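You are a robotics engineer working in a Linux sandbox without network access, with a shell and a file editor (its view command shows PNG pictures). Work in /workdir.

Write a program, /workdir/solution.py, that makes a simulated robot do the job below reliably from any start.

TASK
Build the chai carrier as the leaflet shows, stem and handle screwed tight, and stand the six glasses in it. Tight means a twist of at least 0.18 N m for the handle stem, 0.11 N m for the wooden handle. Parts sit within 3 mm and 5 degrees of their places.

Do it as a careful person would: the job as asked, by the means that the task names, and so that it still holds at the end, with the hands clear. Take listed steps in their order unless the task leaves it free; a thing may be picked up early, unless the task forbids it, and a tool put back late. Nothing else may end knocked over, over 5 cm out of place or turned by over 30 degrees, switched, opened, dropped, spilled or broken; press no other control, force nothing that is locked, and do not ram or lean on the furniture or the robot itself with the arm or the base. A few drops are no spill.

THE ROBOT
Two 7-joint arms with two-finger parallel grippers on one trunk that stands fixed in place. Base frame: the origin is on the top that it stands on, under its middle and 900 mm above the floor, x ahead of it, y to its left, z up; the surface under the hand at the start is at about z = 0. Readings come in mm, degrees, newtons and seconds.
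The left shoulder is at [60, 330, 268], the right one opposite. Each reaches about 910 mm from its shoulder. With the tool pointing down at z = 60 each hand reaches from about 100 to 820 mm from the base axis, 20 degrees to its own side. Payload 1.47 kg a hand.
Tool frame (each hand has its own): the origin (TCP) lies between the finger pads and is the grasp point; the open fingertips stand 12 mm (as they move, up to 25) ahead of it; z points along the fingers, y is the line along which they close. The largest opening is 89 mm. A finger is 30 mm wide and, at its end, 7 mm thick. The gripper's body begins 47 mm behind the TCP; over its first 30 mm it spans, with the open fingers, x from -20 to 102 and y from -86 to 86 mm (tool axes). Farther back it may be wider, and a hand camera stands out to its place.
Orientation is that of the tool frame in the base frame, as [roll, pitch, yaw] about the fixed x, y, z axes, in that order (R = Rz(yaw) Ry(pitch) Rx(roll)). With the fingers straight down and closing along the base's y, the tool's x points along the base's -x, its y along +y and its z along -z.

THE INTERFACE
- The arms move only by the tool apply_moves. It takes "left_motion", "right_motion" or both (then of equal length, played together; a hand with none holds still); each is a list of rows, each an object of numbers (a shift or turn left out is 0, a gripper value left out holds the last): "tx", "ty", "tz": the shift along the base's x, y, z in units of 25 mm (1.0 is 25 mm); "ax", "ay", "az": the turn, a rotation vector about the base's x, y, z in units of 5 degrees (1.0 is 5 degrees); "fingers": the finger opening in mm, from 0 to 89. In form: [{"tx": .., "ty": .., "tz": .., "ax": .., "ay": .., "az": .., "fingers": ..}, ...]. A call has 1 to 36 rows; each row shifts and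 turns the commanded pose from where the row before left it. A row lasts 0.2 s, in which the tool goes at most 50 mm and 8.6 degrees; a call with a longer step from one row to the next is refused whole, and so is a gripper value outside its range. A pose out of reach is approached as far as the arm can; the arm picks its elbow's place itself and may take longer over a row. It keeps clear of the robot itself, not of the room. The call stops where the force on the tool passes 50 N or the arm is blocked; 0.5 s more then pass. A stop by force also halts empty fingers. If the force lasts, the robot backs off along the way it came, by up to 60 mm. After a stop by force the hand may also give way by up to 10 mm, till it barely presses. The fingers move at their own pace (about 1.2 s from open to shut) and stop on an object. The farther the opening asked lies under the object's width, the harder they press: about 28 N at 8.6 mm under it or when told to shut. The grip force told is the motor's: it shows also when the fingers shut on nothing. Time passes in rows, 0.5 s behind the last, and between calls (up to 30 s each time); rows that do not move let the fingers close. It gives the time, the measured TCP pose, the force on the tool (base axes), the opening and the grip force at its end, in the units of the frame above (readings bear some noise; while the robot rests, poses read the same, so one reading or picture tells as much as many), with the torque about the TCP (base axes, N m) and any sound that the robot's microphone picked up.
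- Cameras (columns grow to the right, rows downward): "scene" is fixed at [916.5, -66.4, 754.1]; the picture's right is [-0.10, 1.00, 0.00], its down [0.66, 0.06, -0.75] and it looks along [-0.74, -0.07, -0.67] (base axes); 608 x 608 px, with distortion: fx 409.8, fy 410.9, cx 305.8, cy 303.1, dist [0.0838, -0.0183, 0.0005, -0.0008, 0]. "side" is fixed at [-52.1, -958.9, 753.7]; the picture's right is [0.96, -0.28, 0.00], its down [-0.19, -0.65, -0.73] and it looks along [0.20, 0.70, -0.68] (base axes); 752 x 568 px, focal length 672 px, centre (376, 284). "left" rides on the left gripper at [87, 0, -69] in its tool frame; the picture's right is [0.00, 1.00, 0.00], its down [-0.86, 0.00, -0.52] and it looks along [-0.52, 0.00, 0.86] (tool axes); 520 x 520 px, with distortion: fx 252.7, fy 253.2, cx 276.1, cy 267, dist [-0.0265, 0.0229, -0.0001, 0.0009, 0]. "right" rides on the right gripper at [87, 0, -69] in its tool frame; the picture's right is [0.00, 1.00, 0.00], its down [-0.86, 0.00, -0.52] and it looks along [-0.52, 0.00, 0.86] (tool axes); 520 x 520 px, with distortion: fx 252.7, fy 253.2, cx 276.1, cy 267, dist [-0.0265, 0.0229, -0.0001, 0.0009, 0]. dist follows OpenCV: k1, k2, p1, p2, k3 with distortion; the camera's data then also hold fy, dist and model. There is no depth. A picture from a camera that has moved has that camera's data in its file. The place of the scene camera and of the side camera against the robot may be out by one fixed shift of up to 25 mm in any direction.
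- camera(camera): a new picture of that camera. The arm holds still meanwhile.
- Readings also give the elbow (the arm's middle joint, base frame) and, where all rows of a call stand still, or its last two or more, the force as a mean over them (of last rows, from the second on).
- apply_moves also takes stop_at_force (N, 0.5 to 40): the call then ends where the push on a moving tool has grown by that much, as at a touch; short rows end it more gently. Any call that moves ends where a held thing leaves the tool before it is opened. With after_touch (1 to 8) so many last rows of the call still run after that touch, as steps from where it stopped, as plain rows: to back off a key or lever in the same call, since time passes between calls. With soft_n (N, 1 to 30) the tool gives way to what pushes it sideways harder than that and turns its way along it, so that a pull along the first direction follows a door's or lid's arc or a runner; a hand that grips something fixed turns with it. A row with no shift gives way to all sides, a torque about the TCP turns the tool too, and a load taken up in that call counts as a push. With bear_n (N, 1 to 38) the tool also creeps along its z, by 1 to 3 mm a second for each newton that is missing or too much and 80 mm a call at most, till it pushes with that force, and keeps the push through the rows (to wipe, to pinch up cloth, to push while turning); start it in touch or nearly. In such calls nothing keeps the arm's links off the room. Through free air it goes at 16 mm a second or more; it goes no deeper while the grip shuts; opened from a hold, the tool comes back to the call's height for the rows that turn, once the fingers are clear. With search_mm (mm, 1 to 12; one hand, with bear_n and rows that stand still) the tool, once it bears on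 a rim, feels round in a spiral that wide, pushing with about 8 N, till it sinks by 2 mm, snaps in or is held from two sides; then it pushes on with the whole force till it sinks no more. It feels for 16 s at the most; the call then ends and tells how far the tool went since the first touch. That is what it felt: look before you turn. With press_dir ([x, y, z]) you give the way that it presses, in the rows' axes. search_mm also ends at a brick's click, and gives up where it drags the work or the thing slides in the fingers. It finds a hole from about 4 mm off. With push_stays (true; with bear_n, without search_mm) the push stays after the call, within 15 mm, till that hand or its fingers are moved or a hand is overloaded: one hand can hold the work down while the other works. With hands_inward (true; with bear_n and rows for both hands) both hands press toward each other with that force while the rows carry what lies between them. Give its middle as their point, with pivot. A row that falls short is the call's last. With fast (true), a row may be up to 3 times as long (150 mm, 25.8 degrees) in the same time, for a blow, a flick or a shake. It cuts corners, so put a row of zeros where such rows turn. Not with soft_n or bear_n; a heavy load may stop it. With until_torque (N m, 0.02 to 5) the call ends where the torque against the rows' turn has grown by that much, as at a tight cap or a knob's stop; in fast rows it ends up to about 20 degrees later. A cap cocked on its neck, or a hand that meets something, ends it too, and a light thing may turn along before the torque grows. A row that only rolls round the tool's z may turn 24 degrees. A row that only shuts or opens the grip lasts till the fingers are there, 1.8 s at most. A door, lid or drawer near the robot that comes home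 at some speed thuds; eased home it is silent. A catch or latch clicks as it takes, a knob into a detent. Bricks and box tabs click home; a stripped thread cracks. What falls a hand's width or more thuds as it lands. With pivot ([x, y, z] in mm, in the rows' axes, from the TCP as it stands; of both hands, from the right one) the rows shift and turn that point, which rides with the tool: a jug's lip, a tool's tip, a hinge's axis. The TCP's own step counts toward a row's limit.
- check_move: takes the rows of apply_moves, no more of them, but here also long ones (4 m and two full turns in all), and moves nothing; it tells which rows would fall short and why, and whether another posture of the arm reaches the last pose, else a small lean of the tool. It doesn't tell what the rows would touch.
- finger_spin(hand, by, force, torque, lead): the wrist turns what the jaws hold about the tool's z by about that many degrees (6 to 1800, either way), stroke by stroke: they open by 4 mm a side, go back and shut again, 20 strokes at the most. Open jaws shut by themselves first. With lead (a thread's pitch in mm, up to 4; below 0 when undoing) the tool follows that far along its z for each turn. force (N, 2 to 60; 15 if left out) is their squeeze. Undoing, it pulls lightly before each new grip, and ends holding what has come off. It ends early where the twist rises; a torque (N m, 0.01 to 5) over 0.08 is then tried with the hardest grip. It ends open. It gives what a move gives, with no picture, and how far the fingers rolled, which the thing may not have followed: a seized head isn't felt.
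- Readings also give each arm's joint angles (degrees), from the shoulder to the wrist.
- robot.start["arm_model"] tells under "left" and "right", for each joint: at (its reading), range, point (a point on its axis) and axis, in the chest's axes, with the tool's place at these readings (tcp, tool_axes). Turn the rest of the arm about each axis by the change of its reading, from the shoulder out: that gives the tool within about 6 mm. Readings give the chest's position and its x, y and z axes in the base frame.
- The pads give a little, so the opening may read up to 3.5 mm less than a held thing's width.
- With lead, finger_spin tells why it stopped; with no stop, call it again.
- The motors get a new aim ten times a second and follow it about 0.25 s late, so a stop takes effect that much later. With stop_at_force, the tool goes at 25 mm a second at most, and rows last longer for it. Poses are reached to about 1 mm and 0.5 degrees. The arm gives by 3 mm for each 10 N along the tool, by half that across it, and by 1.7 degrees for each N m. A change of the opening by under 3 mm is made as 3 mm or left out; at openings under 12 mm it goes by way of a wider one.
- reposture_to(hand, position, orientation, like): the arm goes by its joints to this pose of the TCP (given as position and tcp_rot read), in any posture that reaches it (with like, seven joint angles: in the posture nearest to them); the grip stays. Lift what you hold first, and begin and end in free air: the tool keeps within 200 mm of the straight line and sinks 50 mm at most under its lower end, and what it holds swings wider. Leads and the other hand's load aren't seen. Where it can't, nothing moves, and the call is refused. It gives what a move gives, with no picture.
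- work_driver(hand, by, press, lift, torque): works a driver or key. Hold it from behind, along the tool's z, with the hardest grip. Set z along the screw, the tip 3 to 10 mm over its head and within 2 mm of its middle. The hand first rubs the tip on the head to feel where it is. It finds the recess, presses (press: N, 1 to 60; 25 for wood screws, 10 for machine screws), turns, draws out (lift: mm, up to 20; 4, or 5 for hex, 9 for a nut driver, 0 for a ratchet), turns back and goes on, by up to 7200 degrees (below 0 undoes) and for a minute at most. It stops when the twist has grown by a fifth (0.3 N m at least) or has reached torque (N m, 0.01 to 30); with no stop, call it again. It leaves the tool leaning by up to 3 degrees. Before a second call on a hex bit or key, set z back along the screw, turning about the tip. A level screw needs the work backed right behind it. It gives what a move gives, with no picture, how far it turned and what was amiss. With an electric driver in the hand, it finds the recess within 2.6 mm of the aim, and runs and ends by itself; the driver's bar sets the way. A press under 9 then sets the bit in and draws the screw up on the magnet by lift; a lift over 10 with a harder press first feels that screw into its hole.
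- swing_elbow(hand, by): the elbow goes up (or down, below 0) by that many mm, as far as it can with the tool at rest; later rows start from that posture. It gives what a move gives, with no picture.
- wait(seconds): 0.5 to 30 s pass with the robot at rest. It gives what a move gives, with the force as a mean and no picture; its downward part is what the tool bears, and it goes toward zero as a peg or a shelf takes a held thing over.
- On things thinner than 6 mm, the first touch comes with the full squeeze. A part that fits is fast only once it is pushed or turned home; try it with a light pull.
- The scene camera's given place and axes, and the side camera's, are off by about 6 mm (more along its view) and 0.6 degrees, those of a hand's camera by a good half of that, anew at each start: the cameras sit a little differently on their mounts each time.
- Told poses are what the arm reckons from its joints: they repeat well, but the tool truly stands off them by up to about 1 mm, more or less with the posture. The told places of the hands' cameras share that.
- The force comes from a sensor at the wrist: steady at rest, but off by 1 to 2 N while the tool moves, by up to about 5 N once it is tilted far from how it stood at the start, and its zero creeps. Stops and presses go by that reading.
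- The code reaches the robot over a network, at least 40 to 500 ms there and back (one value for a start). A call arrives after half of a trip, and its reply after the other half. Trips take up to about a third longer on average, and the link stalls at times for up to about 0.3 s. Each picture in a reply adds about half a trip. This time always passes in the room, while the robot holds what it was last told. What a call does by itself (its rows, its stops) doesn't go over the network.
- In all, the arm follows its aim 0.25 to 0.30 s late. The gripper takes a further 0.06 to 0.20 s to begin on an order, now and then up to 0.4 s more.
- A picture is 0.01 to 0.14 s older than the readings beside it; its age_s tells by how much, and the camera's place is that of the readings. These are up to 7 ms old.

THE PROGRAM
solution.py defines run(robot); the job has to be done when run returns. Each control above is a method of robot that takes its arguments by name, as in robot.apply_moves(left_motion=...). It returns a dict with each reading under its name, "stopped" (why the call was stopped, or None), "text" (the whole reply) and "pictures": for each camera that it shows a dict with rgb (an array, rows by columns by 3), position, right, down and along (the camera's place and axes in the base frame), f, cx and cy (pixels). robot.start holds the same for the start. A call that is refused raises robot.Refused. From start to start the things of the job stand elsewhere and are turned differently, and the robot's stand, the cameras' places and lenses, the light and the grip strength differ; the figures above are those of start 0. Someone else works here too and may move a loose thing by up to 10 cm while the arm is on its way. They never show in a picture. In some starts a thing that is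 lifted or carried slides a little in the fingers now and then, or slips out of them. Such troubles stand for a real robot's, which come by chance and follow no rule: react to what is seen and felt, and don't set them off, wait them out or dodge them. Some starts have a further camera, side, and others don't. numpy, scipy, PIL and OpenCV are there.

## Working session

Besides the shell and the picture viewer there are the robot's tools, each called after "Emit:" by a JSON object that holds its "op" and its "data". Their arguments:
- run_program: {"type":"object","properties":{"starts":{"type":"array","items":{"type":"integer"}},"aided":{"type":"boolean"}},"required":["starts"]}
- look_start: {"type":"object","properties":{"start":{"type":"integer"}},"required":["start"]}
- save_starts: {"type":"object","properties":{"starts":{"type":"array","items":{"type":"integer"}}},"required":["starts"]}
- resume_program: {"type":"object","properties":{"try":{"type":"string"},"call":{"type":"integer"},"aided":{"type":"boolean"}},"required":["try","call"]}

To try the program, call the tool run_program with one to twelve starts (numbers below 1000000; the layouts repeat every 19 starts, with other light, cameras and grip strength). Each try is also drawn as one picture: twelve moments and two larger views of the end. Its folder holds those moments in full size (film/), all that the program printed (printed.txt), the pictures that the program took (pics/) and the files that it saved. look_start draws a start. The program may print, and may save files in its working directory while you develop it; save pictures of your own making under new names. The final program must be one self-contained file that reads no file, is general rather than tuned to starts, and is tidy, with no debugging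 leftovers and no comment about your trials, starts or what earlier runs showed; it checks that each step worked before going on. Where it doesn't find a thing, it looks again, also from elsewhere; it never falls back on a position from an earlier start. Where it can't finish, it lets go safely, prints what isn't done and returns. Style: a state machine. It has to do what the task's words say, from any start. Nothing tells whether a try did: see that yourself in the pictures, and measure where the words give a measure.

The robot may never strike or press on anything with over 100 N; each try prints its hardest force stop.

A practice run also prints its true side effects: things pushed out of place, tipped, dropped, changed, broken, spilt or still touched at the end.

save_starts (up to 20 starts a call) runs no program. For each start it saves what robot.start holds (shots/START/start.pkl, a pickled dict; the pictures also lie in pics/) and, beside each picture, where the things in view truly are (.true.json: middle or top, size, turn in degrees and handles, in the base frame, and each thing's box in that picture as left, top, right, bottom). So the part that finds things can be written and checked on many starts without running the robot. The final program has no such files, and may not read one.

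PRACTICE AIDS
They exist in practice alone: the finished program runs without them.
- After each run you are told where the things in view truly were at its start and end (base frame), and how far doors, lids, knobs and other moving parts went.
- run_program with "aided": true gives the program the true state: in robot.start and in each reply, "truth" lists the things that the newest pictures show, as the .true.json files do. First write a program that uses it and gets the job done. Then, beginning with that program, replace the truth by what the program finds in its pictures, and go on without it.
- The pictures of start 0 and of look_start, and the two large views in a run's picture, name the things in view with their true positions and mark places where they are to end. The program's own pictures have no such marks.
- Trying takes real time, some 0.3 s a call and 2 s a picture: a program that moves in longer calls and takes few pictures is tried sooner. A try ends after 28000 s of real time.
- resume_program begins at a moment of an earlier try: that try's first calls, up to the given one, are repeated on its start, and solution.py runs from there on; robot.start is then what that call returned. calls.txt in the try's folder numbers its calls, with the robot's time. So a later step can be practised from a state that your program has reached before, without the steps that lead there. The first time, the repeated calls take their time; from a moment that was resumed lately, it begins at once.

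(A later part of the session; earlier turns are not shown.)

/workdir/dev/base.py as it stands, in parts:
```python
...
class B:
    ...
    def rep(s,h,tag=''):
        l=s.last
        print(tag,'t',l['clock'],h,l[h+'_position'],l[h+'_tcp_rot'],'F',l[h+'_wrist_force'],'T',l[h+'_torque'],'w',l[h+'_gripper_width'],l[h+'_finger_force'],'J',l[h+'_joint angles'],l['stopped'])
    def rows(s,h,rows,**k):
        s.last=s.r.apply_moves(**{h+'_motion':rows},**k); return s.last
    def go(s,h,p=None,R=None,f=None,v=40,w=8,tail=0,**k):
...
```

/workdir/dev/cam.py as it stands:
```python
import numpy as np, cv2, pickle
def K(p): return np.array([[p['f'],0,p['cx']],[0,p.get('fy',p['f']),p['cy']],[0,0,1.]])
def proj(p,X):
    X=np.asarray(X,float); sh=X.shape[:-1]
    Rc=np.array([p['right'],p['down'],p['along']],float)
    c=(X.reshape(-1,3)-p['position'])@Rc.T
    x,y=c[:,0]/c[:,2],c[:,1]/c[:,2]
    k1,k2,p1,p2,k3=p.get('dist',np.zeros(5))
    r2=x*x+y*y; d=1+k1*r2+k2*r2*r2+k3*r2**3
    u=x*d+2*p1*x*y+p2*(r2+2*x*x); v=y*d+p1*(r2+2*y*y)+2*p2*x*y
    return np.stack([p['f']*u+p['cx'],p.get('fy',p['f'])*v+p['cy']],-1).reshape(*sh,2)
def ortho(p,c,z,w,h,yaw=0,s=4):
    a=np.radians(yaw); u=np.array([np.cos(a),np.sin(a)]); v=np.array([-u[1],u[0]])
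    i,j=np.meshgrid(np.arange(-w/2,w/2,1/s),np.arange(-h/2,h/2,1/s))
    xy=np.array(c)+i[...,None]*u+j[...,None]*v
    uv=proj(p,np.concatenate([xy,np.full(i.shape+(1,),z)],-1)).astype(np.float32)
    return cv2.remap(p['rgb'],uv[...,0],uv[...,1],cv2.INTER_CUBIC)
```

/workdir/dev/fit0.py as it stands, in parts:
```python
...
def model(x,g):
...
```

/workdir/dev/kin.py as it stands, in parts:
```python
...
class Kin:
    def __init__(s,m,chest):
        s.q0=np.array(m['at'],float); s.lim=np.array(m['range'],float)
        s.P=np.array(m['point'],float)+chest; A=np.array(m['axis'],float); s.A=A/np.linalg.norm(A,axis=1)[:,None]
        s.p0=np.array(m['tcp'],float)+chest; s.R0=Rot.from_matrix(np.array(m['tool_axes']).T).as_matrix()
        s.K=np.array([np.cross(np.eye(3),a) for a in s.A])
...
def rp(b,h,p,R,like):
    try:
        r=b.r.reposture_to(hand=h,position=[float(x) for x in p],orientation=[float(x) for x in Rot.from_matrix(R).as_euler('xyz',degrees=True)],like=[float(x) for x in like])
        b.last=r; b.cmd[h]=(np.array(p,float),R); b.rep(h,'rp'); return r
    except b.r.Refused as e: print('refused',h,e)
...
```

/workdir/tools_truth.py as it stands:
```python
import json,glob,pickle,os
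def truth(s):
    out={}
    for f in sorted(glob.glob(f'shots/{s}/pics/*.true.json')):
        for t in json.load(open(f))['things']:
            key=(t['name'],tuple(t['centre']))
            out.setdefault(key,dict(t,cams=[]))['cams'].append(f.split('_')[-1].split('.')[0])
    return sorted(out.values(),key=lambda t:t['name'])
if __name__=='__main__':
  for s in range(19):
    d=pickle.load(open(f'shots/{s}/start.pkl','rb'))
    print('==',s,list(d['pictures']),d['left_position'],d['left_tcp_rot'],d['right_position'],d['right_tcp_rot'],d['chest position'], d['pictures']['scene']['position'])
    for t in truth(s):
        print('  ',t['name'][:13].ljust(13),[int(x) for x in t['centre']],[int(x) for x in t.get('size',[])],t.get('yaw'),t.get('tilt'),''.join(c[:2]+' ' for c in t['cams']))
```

```bash
mkdir -p /workdir/src && cd /workdir && cat > src/a_head.py <<'EOF'
"""Builds the chai carrier: pillars, rack, stem, six glasses, wooden handle.

Lengths are in mm, angles in degrees, poses are 4 x 4 matrices in the base frame.
"""
import cv2
import numpy as np
from scipy.ndimage import gaussian_filter, map_coordinates
from scipy.optimize import least_squares, minimize
from scipy.sparse.csgraph import dijkstra
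from scipy.spatial.transform import Rotation

UP = np.array([0., 0., 1.])


class Trouble(Exception):
    """A step did not work out; the state machine looks again and goes on."""


# ---------------------------------------------------------------- poses

def shift(x=0., y=0., z=0.):
    pose = np.eye(4)
    pose[:3, 3] = x, y, z
    return pose


def turn(x=0., y=0., z=0.):
    """The pose of a rotation vector."""
    pose = np.eye(4)
    pose[:3, :3] = Rotation.from_rotvec([x, y, z], degrees=True).as_matrix()
    return pose


def tool(yaw, lean=0.):
    """Fingers down; a positive lean raises the camera's side of the hand."""
    return turn(z=yaw) @ turn(y=lean + 180)


def inverse(pose):
    return np.linalg.inv(pose)


def apply(pose, points):
    """Maps points by one pose, or by each pose of a stack."""
    return points @ np.swapaxes(pose[..., :3, :3], -1, -2) + pose[..., None, :3, 3]


def heading(vector):
    return np.degrees(np.arctan2(vector[1], vector[0]))


def norm(vectors):
    return np.linalg.norm(vectors, axis=-1)


def circle(count):
    angles = np.arange(count) * 2 * np.pi / count
    return np.c_[np.cos(angles), np.sin(angles), np.zeros(count)]


EOF
cat > src/c_body.py <<'EOF'
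# ---------------------------------------------------------------- the robot's body

def fingertip(opening):
    """How far the fingertips stand ahead of the TCP."""
    return np.sqrt(55 ** 2 - (opening / 2 - 9) ** 2) - 30


def hand_balls(opening):
    """Balls (x, y, z, radius) that fill the gripper, in the tool frame."""
    tip, half = fingertip(opening), opening / 2
    balls = [(0, y, -67, 23) for y in (-31, 0, 31)] + [(0, y, -105, 33) for y in (-18, 18)]
    balls += [(0, 0, -140, 42), (0, 0, -180, 42), (0, 42, -172, 14), (-42, 0, -96, 19), (58, 0, -105, 14),
              (90, 0, -78, 23)]
    for side in (-1, 1):
        balls += [(0, side * (half + 15), tip - 50, 16), (0, side * (half + 30), tip - 70, 18)]
        balls += [(x * (15.5 - r), side * (half + r), tip - back, r)
                  for back, r in ((4, 4), (17, 4.5), (31, 5.5)) for x in (-1, 0, 1)]
    return np.array(balls, float)


class Chain:
    """Kinematics and bulk of one arm, for stacks of postures."""

    def __init__(self, model, chest):
        self.rest = np.array(model['at'], float)
        self.low, self.high = np.array(model['range'], float).T
        self.points = np.array(model['point'], float) + chest
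        self.axes = np.array(model['axis'], float) / norm(model['axis'])[:, None]
        self.tcp = shift(*(np.array(model['tcp']) + chest))
        self.tcp[:3, :3] = Rotation.from_matrix(np.transpose(model['tool_axes'])).as_matrix()
        self.shoulder, self.side = self.points[0], np.sign(self.axes[0, 2])
        self.twists = np.zeros((7, 4, 4))
        self.twists[:, :3, :3] = [np.cross(np.eye(3), axis) for axis in self.axes]
        self.twists[:, :3, 3] = np.cross(self.points, self.axes)
        _, across2, upper, across4, fore, across6, along = self.axes * self.side
        shoulder, elbow, wrist, flange = self.points[[1, 3, 5, 6]]
        balls = [(1, shoulder + 68 * across2, 47), (1, shoulder + 68 * across2 + 80 * upper, 45),
                 (1, shoulder + 30 * across2 + 130 * upper, 45), (1, shoulder + 175 * upper, 46),
                 (2, shoulder + 235 * upper, 46), (2, elbow + 30 * across4, 47), (3, elbow - 55 * across4, 45),
                 (3, wrist - 275 * fore - 25 * across4, 45), (3, wrist - 210 * fore, 44),
                 (4, wrist - 150 * fore, 42), (4, wrist - 95 * fore - 35 * across6, 38),
                 (4, wrist - 50 * fore - 55 * across6, 34), (4, wrist - 55 * across6, 35),
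                 (5, wrist, 42), (5, flange - 100 * along, 43), (5, flange - 60 * along, 42)]
        self.links, self.centres, self.radii = (np.array(column) for column in zip(*balls))

    def frames(self, postures):
        angles = np.radians(postures - self.rest)[..., None, None]
        frames = np.eye(4) + np.sin(angles) * self.twists + (1 - np.cos(angles)) * (self.twists @ self.twists)
        for joint in range(1, 7):
            frames[:, joint] = frames[:, joint - 1] @ frames[:, joint]
        return frames

    def poses(self, postures):
        return self.frames(postures)[:, 6] @ self.tcp

    def balls(self, postures):
        return apply(self.frames(postures)[:, self.links], self.centres[:, None])[:, :, 0]

    def solve(self, poses, postures, rounds=30):
        """The postures next to the given ones that reach the poses, and which of them do."""
        for _ in range(rounds):
            frames = self.frames(postures)
            now = frames[:, 6] @ self.tcp
            spin = Rotation.from_matrix(poses[:, :3, :3] @ now[:, :3, :3].swapaxes(1, 2)).as_rotvec()
            miss = np.c_[(poses - now)[:, :3, 3] / 300, spin]
            axes = (frames[..., :3, :3] @ self.axes[..., None])[..., 0]
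            levers = now[:, None, :3, 3] - apply(frames, self.points[:, None])[:, :, 0]
            gain = np.concatenate([np.cross(axes, levers) / 300, axes], 2)
            step = gain @ np.linalg.solve(gain.swapaxes(1, 2) @ gain + 1e-3 * np.eye(6), miss[..., None])
            step = np.degrees(step[..., 0])
            postures = postures + step / np.maximum(1, abs(step).max(1, keepdims=True) / 25)
            postures[:, 6] = (postures[:, 6] + 180) % 360 - 180
            postures[:, :6] = np.clip(postures[:, :6], self.low[:6] + 4, self.high[:6] - 4)
        return postures, (norm(miss) < .002) & (abs(postures[:, 6]) < self.high[6] - 5)

    def seeds(self, poses):
        """First guesses for each pose: the elbow up or swung out, the wrist plain or flipped."""
        shapes = [(0, 0, 0, 120, 0, 60, 0), (35, 0, -45, 130, -30, 60, 0), (-35, 0, 45, 130, 30, 60, 0),
                  (0, -10, 0, 150, 90, 60, 0), (0, -10, 0, 150, -90, 60, 0),
                  (0, -10, 0, 150, 155, -40, 0), (0, -10, 0, 150, -155, -40, 0)]
        seeds = np.tile(np.array(shapes, float), (len(poses), 1, 1))
        wrists = poses[:, :3, 3] - 247 * poses[:, :3, 2] - self.shoulder
        seeds[..., 0] += self.side * heading(wrists.T)[:, None]
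        return seeds

    def strain(self, postures):
        """The cost of a posture: twisted, near a joint's end, or near a singularity."""
        room = np.minimum(postures - self.low, self.high - postures)
        return (abs(postures) @ [.02, 0, .1, 0, .08, 0, .01] + np.maximum(0, 16 - room).sum(1)
                + np.maximum(0, 25 - abs(postures[:, 5])) + np.maximum(0, 45 - postures[:, 3]))


EOF
cat > dev/ov.py <<'EOF'
import sys; sys.path.insert(0,'/workdir/dev')
exec(open('/workdir/src/a_head.py').read()+open('/workdir/src/c_body.py').read())
from cam import proj
from meas import sheet
import pickle
def draw(p,st,read,sc=1.7):
    im=cv2.resize((255*(p['rgb']/255.)**.6).astype(np.uint8),None,fx=sc,fy=sc,interpolation=cv2.INTER_CUBIC)
    cols=[(255,0,0),(0,255,0),(0,100,255),(255,255,0),(255,0,255),(0,255,255),(255,128,0)]
    for h in('left','right'):
        k=Chain(st['arm_model'][h],np.array(st['chest position'])); q=np.array([read[h+'_joint angles']])
        hb=hand_balls(read[h+'_gripper_width'])
        c=np.r_[k.balls(q)[0],apply(k.poses(q)[0],hb[:,:3])]; r=np.r_[k.radii,hb[:,3]]; l=np.r_[k.links,[6]*len(hb)]
        print(k.poses(q)[0,:3,3]-read[h+'_position'])
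        for li,ci,ri in zip(l,c,r):
            d=(ci-p['position'])@p['along']
            if d<100: continue
            u=proj(p,ci)*sc
            if abs(u).max()<3000: cv2.circle(im,tuple(int(x) for x in u),int(ri*p['f']/d*sc),cols[li],1)
    return im
st=lambda s:pickle.load(open(f'shots/{s}/start.pkl','rb'))
ims=[draw(st(s)['pictures']['scene'],st(s),st(s),1.3) for s in (0,1)]
cv2.imwrite('/tmp/m.png',np.hstack([i[:780] for i in ims])[:,:,::-1])
k=Chain(st(3)['arm_model']['right'],np.array(st(3)['chest position']))
q=np.array([[147.7, -84.0, -41.5, 168.8, -61.3, 93.8, -86.7]]); T=k.poses(q); k.high=k.high+3
for i in range(6):
    T=shift(z=-25)@T; q,ok=k.solve(T,q,8); print(q.round(1),ok)
EOF
python dev/ov.py
```

```text
[0.38 0.32 0.33]
[-0.45 -0.1  -0.49]
[ 0.06 -0.09 -0.14]
[ 0.22 -0.38  0.21]
[[145.8 -84.3 -46.6 172.  -66.3  91.3 -86.1]] [ True]
[[143.9 -83.7 -52.5 174.7 -72.2  88.5 -85.4]] [ True]
[[142.3 -82.  -59.4 176.9 -79.2  85.3 -84.3]] [ True]
[[141.6 -79.1 -67.3 178.3 -87.2  81.8 -82.6]] [ True]
[[142.5 -75.3 -75.8 178.8 -95.9  78.3 -80. ]] [ True]
[[ 145.2  -71.3  -84.8  178.2 -104.8   75.2  -76.6]] [ True]
```

View /tmp/m.png

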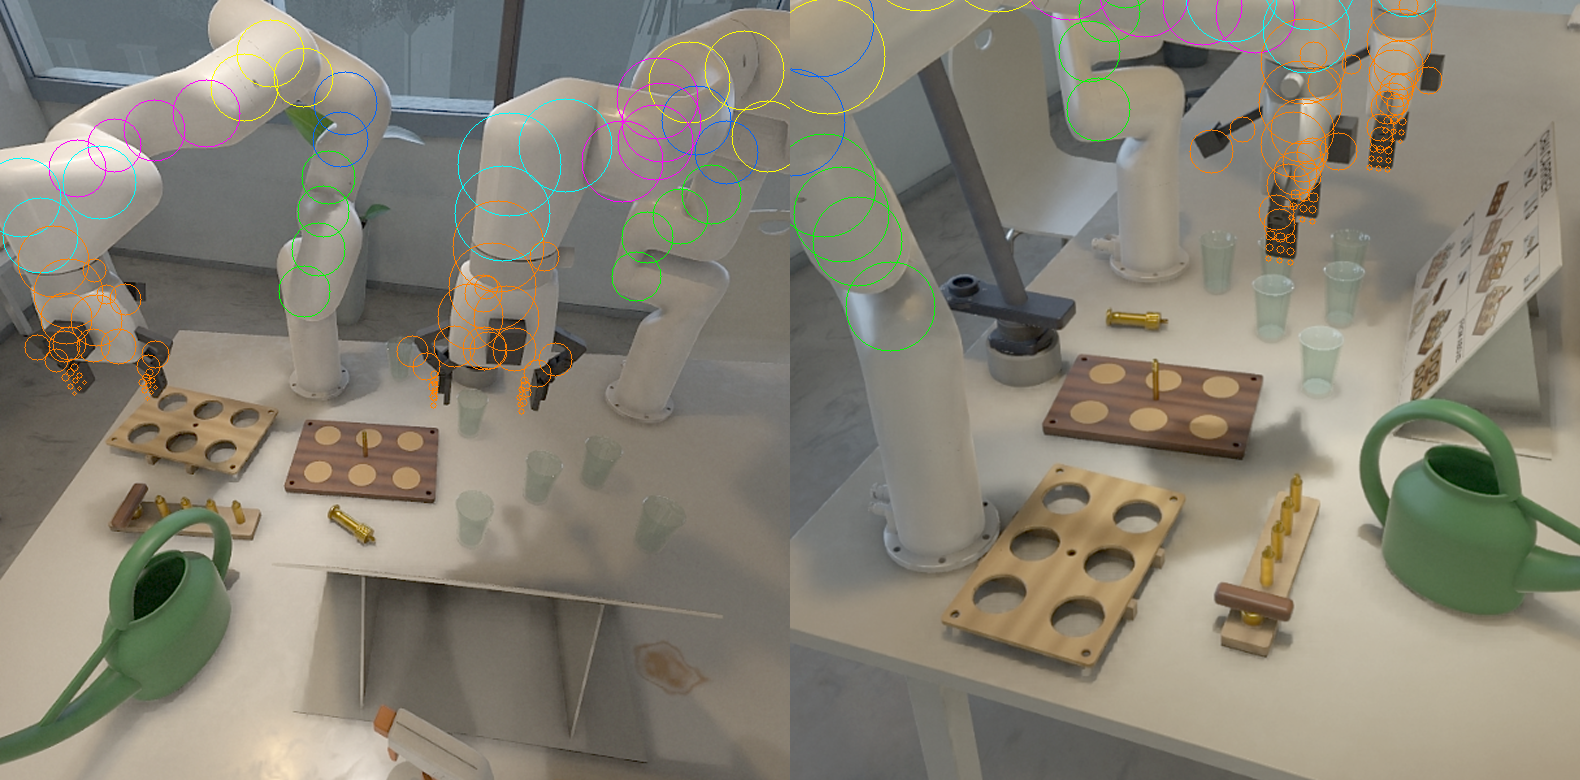

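```bash
cd /workdir && python - <<'EOF'
s=open('src/c_body.py').read()
s=s.replace("""        balls = [(1, shoulder + 68 * across2, 47), (1, shoulder + 68 * across2 + 80 * upper, 45),
""","""        balls = [(0, shoulder - 15 * across2, 52), (0, shoulder - 15 * across2 - 60 * UP, 50),
                 (1, shoulder + 68 * across2, 47), (1, shoulder + 68 * across2 + 80 * upper, 45),
""")
open('src/c_body.py','w').write(s)
EOF
cat > src/b_things.py <<'EOF'
# ---------------------------------------------------------------- the things

# A shape is a list of pieces round its z axis, measured from its foot:
# (low, high, radius below, radius above, half length, half width, material).
SHAPES = {
    'base': [(0, 16, 0, 0, 130, 84, 'teak'), (16, 78, 4, 4, 0, 0, 'brass')],
    'rack': [(0, 6, 0, 0, 130, 84, 'pine')],
    'pillar': [(10, 50, 7, 7, 0, 0, 'brass'), (50, 59, 4, 4, 0, 0, 'brass'), (0, 10, 4, 4, 0, 0, 'brass')],
    'stem': [(0, 4, 13.5, 13.5, 0, 0, 'brass'), (4, 58, 8.5, 8.5, 0, 0, 'brass'), (58, 78, 12, 12, 0, 0, 'brass'),
             (78, 90, 3.5, 3.5, 0, 0, 'brass')],
    'handle': [(14, 32, 0, 0, 40, 10, 'teak'), (0, 14, 12, 12, 0, 0, 'brass')],
    'glass': [(0, 85, 20, 29, 0, 0, 'glass')],
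    'rest': [(0, 20, 0, 0, 50, 98, None)],
    'board': [(0, 16, 0, 0, 32, 25, None)],
    'column': [(0, 14, 63, 63, 0, 0, None), (14, 270, 46, 46, 0, 0, None)],
    'mast': [(0, 70, 46, 46, 0, 0, None), (70, 112, 0, 0, 62, 26, None), (112, 800, 22, 22, 0, 0, None)],
}
CORNERS = np.array([(x, y, 16.) for x in (-118, 118) for y in (-72, 72)])
PADS = np.array([(x, y, 16.) for x in (0, -78, 78) for y in (-44, 44)])
RACK_SEAT, STEM_SEAT, HANDLE_SEAT = 56, 62, 140


def rims(piece, count=24):
    """Points round the lower and the upper edge of a piece."""
    low, high, below, above, length, width, _ = piece
    ring = circle(count)
    box = np.clip(1.5 * ring, -1, 1) * (length, width, 0)
    return np.r_[box + below * ring + low * UP, box + above * ring + high * UP]


class Thing:
    def __init__(self, kind, pose):
        self.kind, self.pose, self.pieces = kind, pose, SHAPES[kind]
        self.points = np.concatenate([rims(piece) for piece in self.pieces])
        self.seat = None  # its pose on the base, once it is built in

    @property
    def place(self):
        return self.pose[:3, 3]

    @property
    def upright(self):
        return self.pose[2, 2] > .9

    def distance(self, points):
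        """How far each point lies outside the thing."""
        x, y, z = np.moveaxis((points - self.place) @ self.pose[:3, :3], -1, 0)
        nearest = np.inf
        for low, high, below, above, length, width, _ in self.pieces:
            flat = box_distance(abs(x) - length, abs(y) - width) - np.interp(z, (low, high), (below, above))
            nearest = np.minimum(nearest, box_distance(flat, np.maximum(low - z, z - high)))
        return nearest


def box_distance(a, b):
    return np.hypot(np.maximum(a, 0), np.maximum(b, 0)) + np.minimum(np.maximum(a, b), 0)


class World:
    """What is known of the table: the things on it, and how far out it is free."""

    AMPLE = 50

    def __init__(self):
        self.things = []
        self.edge = 400.

    def all(self, kind):
        return [thing for thing in self.things if thing.kind == kind]

    def one(self, kind):
        found = self.all(kind)
        if not found:
            raise Trouble(f'the {kind} was not found')
        return found[0]

    def loose(self, *kinds):
        return [thing for thing in self.things if thing.kind in kinds and thing.seat is None]

    def carrier(self):
        return [thing for thing in self.things if thing.kind == 'base' or thing.seat is not None]

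    def move(self, thing, pose):
        thing.pose = pose
        if thing.kind == 'base':
            for part in self.things:
                if part.seat is not None:
                    part.pose = pose @ part.seat

    def room(self, centres, radii, ignore=()):
        """The least gap between each set of balls and the things, or the clutter behind them."""
        x, z = centres[..., 0], centres[..., 2]
        gaps = np.minimum(box_distance(self.edge + 45 - x, z - 290), box_distance(self.edge + 15 - x, z - 45))
        low = z - radii < 200 + self.AMPLE
        points, nearest = centres[low], gaps[low]
        for thing in self.things:
            if thing not in ignore:
                near = norm(points - thing.place) < norm(thing.points).max() + 2 * self.AMPLE
                nearest[near] = np.minimum(nearest[near], thing.distance(points[near]))
        gaps[low] = nearest
        return np.minimum((gaps - radii).min(-1), self.AMPLE)


EOF
cat > src/d_arm.py <<'EOF'
# ---------------------------------------------------------------- moving an arm

Station = namedtuple('Station', 'cost pose hover posture')
Station.__doc__ = 'A tool pose that is reached straight down from a hover pose, held in this posture.'


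class Arm(Chain):
    PARK = np.array([-50., -25, 0, 115, 0, 90, 0])
    BODY_GAP = 14  # kept to the robot itself
    TRAVEL_GAP = 22  # kept to the things between stations

    def __init__(self, robot, name, readings, world):
        super().__init__(robot.start['arm_model'][name], np.array(robot.start['chest position']))
        self.robot, self.name, self.readings, self.world = robot, name, readings, world
        self.aim = self.pose  # the commanded pose, which is steadier than the measured one
        self.load = None
        self.hold = np.eye(4)  # the load's pose in the tool frame
        self.other = None
        self.random = np.random.default_rng(0)
        self.trunk = [Thing('mast', shift())]
        self.trunk += [Thing('column', shift(self.shoulder[0], side * self.shoulder[1])) for side in (-1, 1)]

    def read(self, name):
        return np.array(self.readings[f'{self.name}_{name}'], float)

    @property
    def pose(self):
        pose = shift(*self.read('position'))
        pose[:3, :3] = Rotation.from_euler('xyz', self.read('tcp_rot'), degrees=True).as_matrix()
        return pose

    @property
    def posture(self):
        return self.read('joint angles')

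    @property
    def opening(self):
        return float(self.read('gripper_width'))

    @property
    def push(self):
        """The upward force on the tool."""
        return self.read('wrist_force')[2]

    # Planning

    def bulk(self, opening, load=None, hold=None):
        """The balls of the hand and of what it holds."""
        balls = hand_balls(opening)
        if load is None:
            return balls
        return np.r_[balls, np.c_[apply(hold, load.points), np.zeros(len(load.points))]]

    def clearance(self, postures, bulk, ignore):
        """For each posture the gap to the things and the table, and the gap to the robot itself."""
        own, moving = self.balls(postures), self.links >= 4
        centres = np.concatenate([own[:, moving], apply(self.poses(postures), bulk[:, :3])], 1)
        radii = np.r_[self.radii[moving], bulk[:, 3]]
        room = np.minimum(self.world.room(centres, radii, ignore), (centres[..., 2] - radii).min(1))
        body = np.min([(part.distance(centres) - radii).min(1) for part in self.trunk], 0)
        inner, outer = self.links <= 1, self.links >= 2
        body = np.minimum(body, ball_gap(centres, radii, own[:, inner], self.radii[inner]))
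        fore, hand = (self.links == 3) | (self.links == 4), len(radii) - len(bulk)
        far = np.r_[np.zeros(hand, bool), bulk[:, 2] > -145]
        body = np.minimum(body, ball_gap(centres[:, far], radii[far], own[:, fore], self.radii[fore]))
        partner = self.other.posture[None]
        partner_hand = hand_balls(self.other.opening)[:13]
        others = np.concatenate([self.other.balls(partner), apply(self.other.poses(partner), partner_hand[:, :3])], 1)
        return room, np.minimum(body, ball_gap(
            np.concatenate([centres, own[:, outer]], 1), np.r_[radii, self.radii[outer]],
            others, np.r_[self.other.radii, partner_hand[:, 3]]))

    def stations(self, poses, costs, bulk, ignore, height, gap=1.5):
        """The stations for those poses that can be reached from the hover height, cheapest first."""
        poses, shares = np.array(poses), np.array([0, .06, .15, .27, .4, .6, .8, 1])
        lines = np.repeat(poses[:, None], len(shares), 1)
        lines[..., 2, 3] += np.maximum(height - poses[:, 2, 3:], 0) * shares
        room = self.world.room(apply(lines, bulk[:, :3]), bulk[:, 3], ignore).min(1)
        costs = costs + 120 / (2 + np.maximum(room, 0))
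        index = np.flatnonzero((room > gap) & (norm(poses[:, :3, 3] - self.shoulder) < 880))
        if not len(index):
            return []
        seeds = self.seeds(poses[index])
        index = np.repeat(index, seeds.shape[1])
        postures, extra = seeds.reshape(-1, 7), np.zeros(len(index))
        for level in (0, 2, 4, 5, 6, 7):
            before = postures
            postures, good = self.solve(lines[index, level], before, 6 if level else 30)
            if level:
                good &= abs(postures - before).max(1) < 30
            index, postures, extra = index[good], postures[good], extra[good]
            if not len(index):
                return []
            body = self.clearance(postures, bulk, ignore)[1]
            wrist = self.world.room(self.balls(postures), self.radii, ignore)
            extra = np.maximum(extra, self.strain(postures) + np.maximum(0, 30 - body))
            good = (body > self.BODY_GAP) & (wrist > 10)
            index, postures, extra = index[good], postures[good], extra[good]
            if not len(index):
                return []
        total = costs[index] + extra + .01 * abs(postures - self.posture).sum(1)
        best = {}
        for row in np.argsort(total):
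            best.setdefault(index[row], Station(total[row], poses[index[row]], lines[index[row], -1], postures[row]))
        return list(best.values())

    def route(self, goal):
        """Postures that lead to the goal by straight, clear joint moves."""
        bulk, ignore = self.bulk(self.opening, self.load, self.hold), [self.load]
        ends = np.array([self.posture, goal])
        room, body = self.clearance(ends, bulk, ignore)
        least = min(self.TRAVEL_GAP, room.min() - 2), min(self.BODY_GAP + 6, body.min() - 2)

        def clear(postures):
            room, body = self.clearance(postures, bulk, ignore)
            return (room > least[0]) & (body > least[1])

        mix = self.random.dirichlet((.6, .6, .5), 250) @ np.r_[ends, [(20, -25, 0, 100, 0, 100, 0)]]
        nodes = mix + self.random.normal(size=mix.shape) * self.random.random((250, 1)) * (25, 15, 15, 20, 25, 25, 50)
        nodes = np.clip(nodes, self.low + 8, self.high - 8)
        nodes = np.r_[ends, nodes[clear(nodes)]]
        lengths = 15 + norm((nodes[:, None] - nodes) * (1, 1, 1, 1, .6, .6, .25))
        passed = set()
        for _ in range(400):
            lead = dijkstra(lengths, indices=1, return_predecessors=True)[1]
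            path = [0]
            while lead[path[-1]] >= 0:
                path.append(lead[path[-1]])
            if len(path) == 1:
                break
            for a, b in zip(path, path[1:]):
                if (a, b) not in passed and not clear(np.linspace(nodes[a], nodes[b], int(lengths[a, b] / 2))).all():
                    lengths[a, b] = lengths[b, a] = 0
                    break
                passed.add((a, b))
            else:
                return nodes[path]
        raise Trouble(f'no free way for the {self.name} arm')

    # Acting

    def call(self, control, **arguments):
        """Calls a control of the robot; returns why it stopped early, if it did."""
        try:
            reply = getattr(self.robot, control)(**arguments)
        except self.robot.Refused as refusal:
            raise Trouble(f'{control} was refused: {refusal}')
        self.readings.update(reply)
        return reply['stopped']

    def travel(self, goal, pose=None):
        """Goes through free air to a posture."""
        if abs(goal - self.posture).max() < 1 and pose is None:
            return
        path = self.route(goal)
        steps = np.concatenate([np.linspace(a, b, 2 + int(abs(b - a)[:6].max() / 70))[1:]
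                                for a, b in zip(path, path[1:])])
        poses = self.poses(steps)
        if pose is not None:
            poses[-1] = pose
        for posture, aim in zip(steps, poses):
            angles = Rotation.from_matrix(aim[:3, :3]).as_euler('xyz', degrees=True)
            stopped = self.call('reposture_to', hand=self.name, position=aim[:3, 3].tolist(),
                                orientation=angles.tolist(), like=posture.tolist())
            self.aim = self.pose if stopped else aim
            if stopped:
                raise Trouble(stopped)

    def rows(self, poses, pace):
        """Rows that lead from the commanded pose through the poses, at this many mm a row."""
        rows = []
        for a, b in zip([self.aim] + poses, poses):
            spin = Rotation.from_matrix(b[:3, :3] @ a[:3, :3].T).as_rotvec(degrees=True)
            step = (b - a)[:3, 3]
            count = 1 + int(max(norm(step) / pace, norm(spin) / 8))
            values = np.r_[step / 25, spin / 5] / count
            rows += [dict(zip(('tx', 'ty', 'tz', 'ax', 'ay', 'az'), values.tolist()))] * count
        return rows

    def reaches(self, pose):
        reply = self.robot.check_move(**{f'{self.name}_motion': self.rows([pose], 30)})
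        return 'fall short' not in reply['text']

    def glide(self, *poses, pace=30, **options):
        """Moves the tool along straight lines; returns why it stopped early, if it did."""
        rows = self.rows(list(poses), pace)
        for first in range(0, len(rows), 36):
            stopped = self.call('apply_moves', **{f'{self.name}_motion': rows[first:first + 36]}, **options)
            if stopped:
                break
        astray = norm((self.pose - poses[-1])[:3, 3]) > 6
        self.aim = self.pose if stopped or options or astray else poses[-1]
        return stopped or ('the arm fell short' if astray else None)

    def move(self, *poses, **options):
        stopped = self.glide(*poses, **options)
        if stopped:
            raise Trouble(stopped)

    def fingers(self, opening):
        self.call('apply_moves', **{f'{self.name}_motion': [{'fingers': float(opening)}]})


def ball_gap(centres, radii, others, other_radii):
    squares = (centres ** 2).sum(-1)[:, :, None] + (others ** 2).sum(-1)[:, None] - 2 * centres @ others.swapaxes(1, 2)
    return (np.sqrt(np.maximum(squares, 0)) - radii[:, None] - other_radii).min((1, 2))


EOF
sed -i 's/^import cv2$/from collections import namedtuple\n\nimport cv2/' src/a_head.py
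```

```text
(no output)
```

```bash
cd /workdir && python - <<'EOF'
s=open('src/d_arm.py').read()
s=s.replace("""        room = self.world.room(apply(lines, bulk[:, :3]), bulk[:, 3], ignore).min(1)
        costs = costs + 120 / (2 + np.maximum(room, 0))
        index = np.flatnonzero((room > gap) & (norm(poses[:, :3, 3] - self.shoulder) < 880))
""","""        hand = bulk[bulk[:, 3] > 0]
        centres, radii = apply(lines, hand[:, :3]), 1.15 * hand[:, 3]
        room = self.world.room(centres, radii, ignore).min(1)
        costs = costs + 120 / (2 + np.maximum(room, 0))
        index = np.flatnonzero((room > 1) & ((centres[:, 0, :, 2] - radii).min(1) > .5))
""").replace("height, gap=1.5):","height):")
open('src/d_arm.py','w').write(s)
EOF
cat > src/f_plan.py <<'EOF'
# ---------------------------------------------------------------- choosing grips and places

# For each kind: height of the grip on its axis, width there, opening to come with, TCP height to carry at.
Handling = namedtuple('Handling', 'height width opening hover')
HANDLING = {
    'base': Handling(70, 8, 30, 200),
    'rack': Handling(14, 42, 60, 170),
    'pillar': Handling(49, 14, 28, 180),
    'stem': Handling(72, 24, 42, 200),
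    'handle': Handling(31, 20, 44, 230),
    'glass': Handling(77, 58, 69, 235),
}
Grip = namedtuple('Grip', 'cost pose width opening')
Grip.__doc__ = "The tool's pose in the frame of the thing that it holds."
Plan = namedtuple('Plan', 'cost arm grip picks')


def spins(kind):
    """The turns about its own axis that leave a thing looking the same."""
    return [turn(z=angle) for angle in range(0, 360, 180 if kind in ('rack', 'handle') else 15)]


def grips(thing, leans):
    """The ways to hold the thing as it stands or lies now, cheapest first."""
    height, width, opening, _ = HANDLING[thing.kind]
    if thing.kind == 'rack':
        webs = [Grip(0, shift(0, 0, height) @ tool(0), width, opening)]
        webs += [Grip(25, shift(x, 0, height) @ tool(0), width, opening) for x in (-78, 78)]
        return webs + [Grip(35, shift(x, y, height) @ tool(90), width - 10, opening - 10)
                       for x in (-39, 39) for y in (-44, 44)]
    if thing.upright:
        return [Grip(abs(lean), shift(z=height) @ tool(0, lean), width, opening) for lean in leans]
    found = []
    for lean in (-45, -30, -60, 60, 75, 90, -90):
        sin, cos = np.sin(np.radians(abs(lean))), np.cos(np.radians(lean))
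        back = max(0, fingertip(width) + (15.5 * cos + 2.5 - width / 2) / sin)
        pose = shift(z=height - 4 - 14 * cos) @ tool(0, lean) @ shift(z=-back)
        found.append(Grip(.6 * max(0, abs(lean) - 45), pose, width, opening + 8))
    return sorted(found, key=lambda grip: grip.cost)


def lying(place, direction):
    """The pose of a round thing whose axis points this way, with its own x axis upward."""
    return shift(*place) @ turn(z=direction + 180) @ turn(y=-90)


class Planner:
    def __init__(self, world, arms):
        self.world, self.arms = world, arms

    def picks(self, arm, thing, grip):
        turns = spins(thing.kind) if thing.upright else [np.eye(4), turn(z=180)]
        poses = [thing.pose @ spin @ grip.pose for spin in turns]
        poses = [pose for pose in poses if pose[2, 2] < -.4]
        ignore = [thing] + (self.world.all('rest') if thing.kind == 'rack' else [])
        bulk = arm.bulk(grip.opening, thing, inverse(grip.pose))
        return arm.stations(poses, 0, bulk, ignore, HANDLING[thing.kind].hover) if poses else []

    def places(self, arm, thing, grip, targets):
        """Stations that put the thing, held so, at one of the (cost, pose) targets."""
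        poses = [pose @ grip.pose for _, pose in targets]
        bulk = arm.bulk(grip.opening, thing, inverse(grip.pose))
        costs = np.array([cost for cost, _ in targets])
        return arm.stations(poses, costs, bulk, [thing], HANDLING[thing.kind].hover)

    def plan(self, thing, targets, leans=(0, 15, -15, 30, -30, 45)):
        """The cheapest arm and grip that take the thing from where it is to a target, if any does."""
        best = None
        for grip in grips(thing, leans):
            if best and best.cost < grip.cost + 30:
                break
            for arm in self.arms:
                picks = self.picks(arm, thing, grip)
                places = picks and self.places(arm, thing, grip, targets)
                if places and (not best or grip.cost + picks[0].cost + places[0].cost < best.cost):
                    best = Plan(grip.cost + picks[0].cost + places[0].cost, arm, grip, picks)
        return best

    def spots(self, thing, avoid=(), count=8):
        """Free (cost, place) spots on the table, well apart, the handiest for both arms first."""
        x, y = np.meshgrid(np.arange(110, self.world.edge - 30, 15), np.arange(-450, 451, 15))
        grid = np.c_[x.ravel(), y.ravel(), np.full(x.size, 12.)]
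        others = [other for other in self.world.things if other is not thing] + self.arms[0].trunk + list(avoid)
        gaps = np.min([other.distance(grid + other.place[2] * UP) for other in others], 0)
        gaps -= {'glass': 29, 'stem': 25}.get(thing.kind, 40)
        costs = 800 / np.clip(gaps, 1, 70) + 30 * (norm(grid - thing.place) < 60)
        for arm in self.arms:
            reach = norm((grid - arm.shoulder)[:, :2])
            costs += .5 * np.maximum(0, 240 - reach) + .15 * np.maximum(0, reach - 540)
        found = []
        for index in np.argsort(costs):
            if gaps[index] > 20 and len(found) < count and all(norm(grid[index] - place) > 60 for _, place in found):
                found.append((costs[index], grid[index] * (1, 1, 0)))
        return found

    def site(self):
        """Where the base should stand for the build, and the loose things that are in its way there."""
        base, right = self.world.one('base'), self.arms[0]
        steps = np.arange(-240, 241, 12)
        moves = np.array(np.meshgrid(steps, steps, np.arange(-90, 91, 10))).reshape(3, -1).T

        def poses(moves):
            stack = np.tile(base.pose, (len(moves), 1, 1))
            stack[:, :3, :3] = Rotation.from_euler('z', moves[:, 2:], degrees=True).as_matrix() @ base.pose[:3, :3]
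            stack[:, :2, 3] += moves[:, :2]
            return stack

        stack = poses(moves)
        corners, centres = apply(stack, CORNERS)[..., :2], stack[:, :2, 3]
        reaches = np.array([norm(corners - arm.shoulder[:2]) for arm in self.arms])
        good = (reaches.min((0, 2)) > 122) & (norm(corners - right.shoulder[:2]).max(1) < 600)
        good &= (norm(corners).min(1) > 105) & (norm(centres) > 190) & (centres[:, 0] < self.world.edge - 85)
        good &= (corners[..., 0].min(1) > 40) & (corners[..., 0].max(1) < self.world.edge)
        costs = norm(moves * (1, 1, 2)) + 60 * moves.any(1) + 3 * np.maximum(0, 150 - reaches.min((0, 2)))
        moves, costs = moves[good], costs[good]
        loose = self.world.loose('glass', 'stem')
        fixed = self.world.loose('rack', 'rest', 'board') + right.trunk
        blocked = np.zeros((len(loose + fixed), len(moves)), bool)
        for row, thing in enumerate(loose + fixed):
            points = apply(thing.pose, thing.points)
            points = np.c_[points[:, :2], np.full(len(points), 8.)][points[:, 2] < 40]
            margin = min(12, base.distance(points).min() - .5)
            for share in (.2, .4, .6, .8, 1):
                local = abs(apply(inverse(poses(moves * share)), points))
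                blocked[row] |= box_distance(local[..., 0] - 130, local[..., 1] - 84).min(1) < margin
        costs = costs + 150 * blocked[:len(loose)].sum(0) + 1e6 * blocked[len(loose):].any(0)
        if not len(costs) or costs.min() > 1e6:
            return base.pose, []
        best = costs.argmin()
        return poses(moves[best:best + 1])[0], [thing for thing, hit in zip(loose, blocked[:, best]) if hit]


EOF
cat > dev/feas.py <<'EOF'
import sys,pickle,time; sys.path.insert(0,'/workdir')
exec(''.join(open(f'/workdir/src/{n}.py').read() for n in['a_head','b_things','c_body','d_arm','f_plan']))
from tools_truth import truth
np.set_printoptions(precision=0,suppress=True,linewidth=170)
def world_of(T):
    w=World()
    for t in T:
        c=np.array(t['centre'],float); n=t['name']; y=t.get('yaw',0)
        k={'carrier base':'base','glass rack':'rack','brass pillar':'pillar','chai glass':'glass','handle stem':'stem','wooden handle':'handle'}.get(n)
        if not k: continue
        if k=='stem': P=lying(c,y)@shift(z=-45)
        else: P=shift(*c)@turn(z=y)@shift(z=-{'base':39,'rack':3,'pillar':30,'glass':43,'handle':16}[k])
        w.things.append(Thing(k,P))
        if k=='rack': w.things.append(Thing('rest',P@shift(z=-20)))
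        if k in('pillar','handle'): w.things.append(Thing('board',shift(c[0],c[1])@turn(z=90))); w.edge=c[0]+25
    return w
class R: pass
def desc(p):
    if p is None: return 'NONE'
    l=np.degrees(np.arctan2(-p.grip.pose[0,2],-p.grip.pose[2,2]))
    return f'{p.arm.name[0]} cost {p.cost:.0f} lean {l:.0f} at {p.grip.pose[:2,3]} pick {p.picks[0].cost:.0f} {p.picks[0].posture}'
if __name__=='__main__':
  for s in map(int,sys.argv[1:]):
    r=R(); r.start=pickle.load(open(f'shots/{s}/start.pkl','rb')); rd=dict(r.start); w=world_of(truth(s))
    arms=[Arm(r,n,rd,w) for n in('right','left')]; arms[0].other,arms[1].other=arms[1],arms[0]
    for a in arms: rd[a.name+'_joint angles']=a.PARK
    P=Planner(w,arms); t0=time.time(); base=w.one('base')
    site,way=P.site(); print('==',s,'site',(site-base.pose)[:2,3],round(heading(site[:,0])-heading(base.pose[:,0])),[(t.kind,t.place) for t in way],round(time.time()-t0,1))
    w.move(base,site)
    def tg(t,seat): return [(0,base.pose@seat@sp) for sp in spins(t.kind)]
    def do(t,seat,T=None,**k):
        p=P.plan(t,T or tg(t,seat),**k); pl=p and P.places(p.arm,t,p.grip,T or tg(t,seat))[0]
        if not p or p.cost>float(__import__('os').environ.get('C',75)): print('  ',t.kind,t.place,desc(p),p and f'place {pl.cost:.0f} {pl.posture}')
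        if seat is not None: t.seat=seat; t.pose=base.pose@seat
        elif p: t.pose=pl.pose@inverse(p.grip.pose)
    for t,c in zip(w.all('pillar'),CORNERS): do(t,shift(*c-10*UP))
    do(w.one('rack'),shift(z=56))
    st=w.one('stem'); do(st,None,[(c,shift(*p)@sp) for c,p in P.spots(st) for sp in spins('stem')[::2]])
    if st.upright: do(st,shift(z=62),leans=(0,))
    st.seat=shift(z=62); st.pose=base.pose@st.seat
    for t,c in zip(w.all('glass'),PADS): do(t,shift(*c))
    do(w.one('handle'),shift(z=140),leans=(0,))
    print('   time',round(time.time()-t0,1))
EOF
(python dev/feas.py 0 1 2 3 4 5 6 7 8 9 > /tmp/f1 2>&1 & python dev/feas.py 10 11 12 13 14 15 16 17 18 > /tmp/f2 2>&1; wait); cat /tmp/f1 /tmp/f2 | sed 's/\.//g; s/  */ /g' | cut -c1-200
```

```text
== 0 site [0 0] 0 [] 08
 stem [ 396 -237 13] NONE None
 time 67
== 1 site [12 0] 350 [] 08
 handle [ 429 -352 16] NONE None
 time 76
== 2 site [ 0 -12] 20 [] 04
 rack [ 133 -550 20] r cost 75 lean -0 at [-39 -44] pick 22 [-69 -33 1 157 1 56 -59] place 18 [ 12 -51 -0 166 -0 65 -8]
 stem [167 81 13] NONE None
 glass [ 48 -233 0] r cost 79 lean -30 at [0 0] pick 33 [ 95 -51 -0 155 1 106 1] place 16 [ 58 -37 0 147 -3 99 -7]
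 time 62
== 3 site [0 0] 0 [] 07
 glass [93 28 0] NONE None
 time 83
== 4 site [0 0] 0 [] 08
 stem [ 376 -142 13] NONE None
 time 59
== 5 site [0 0] 0 [] 07
 stem [286 236 13] NONE None
 time 55
== 6 site [0 0] 0 [] 07
 stem [382 304 13] NONE None
 time 57
== 7 site [0 0] 0 [] 08
 stem [ 45 -196 13] NONE None
 time 59
== 8 site [0 0] 0 [] 08
 time 81
== 9 site [48 0] -340 [] 07
 stem [ 169 -103 13] l cost 103 lean 90 at [15 0] pick 41 [ 71 4 -2 117 0 59 55] place 35 [ -33 35 1 156 -121 -83 -10]
 time 59
== 10 site [12 12] 10 [] 04
 time 72
== 11 site [0 0] 0 [] 08
 glass [100 39 0] NONE None
 time 89
== 12 site [0 0] 0 [] 07
 stem [ 174 -186 13] NONE None
 time 54
== 13 site [12 0] -10 [] 07
 time 83
== 14 site [0 0] 0 [] 07
 stem [116 -40 13] l cost 88 lean 90 at [15 0] pick 26 [ 83 -4 0 126 0 58 -11] place 35 [111 48 0 83 -52 126 144]
 time 70
== 15 site [0 0] 0 [] 07
 stem [393 269 13] l cost 77 lean -60 at [-20 0] pick 22 [ -17 -12 -1 136 27 73 -130] place 46 [ -4 -35 -2 165 44 93 39]
 time 71
== 16 site [0 0] 0 [] 08
 stem [299 218 13] NONE None
 time 57
== 17 site [0 0] 0 [] 04
 stem [ 97 -119 13] r cost 83 lean 75 at [19 0] pick 25 [ 70 -24 0 144 5 75 16] place 40 [105 40 1 86 -48 115 142]
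 time 73
== 18 site [0 0] 0 [] 08
 stem [299 164 13] NONE None
 time 57
```

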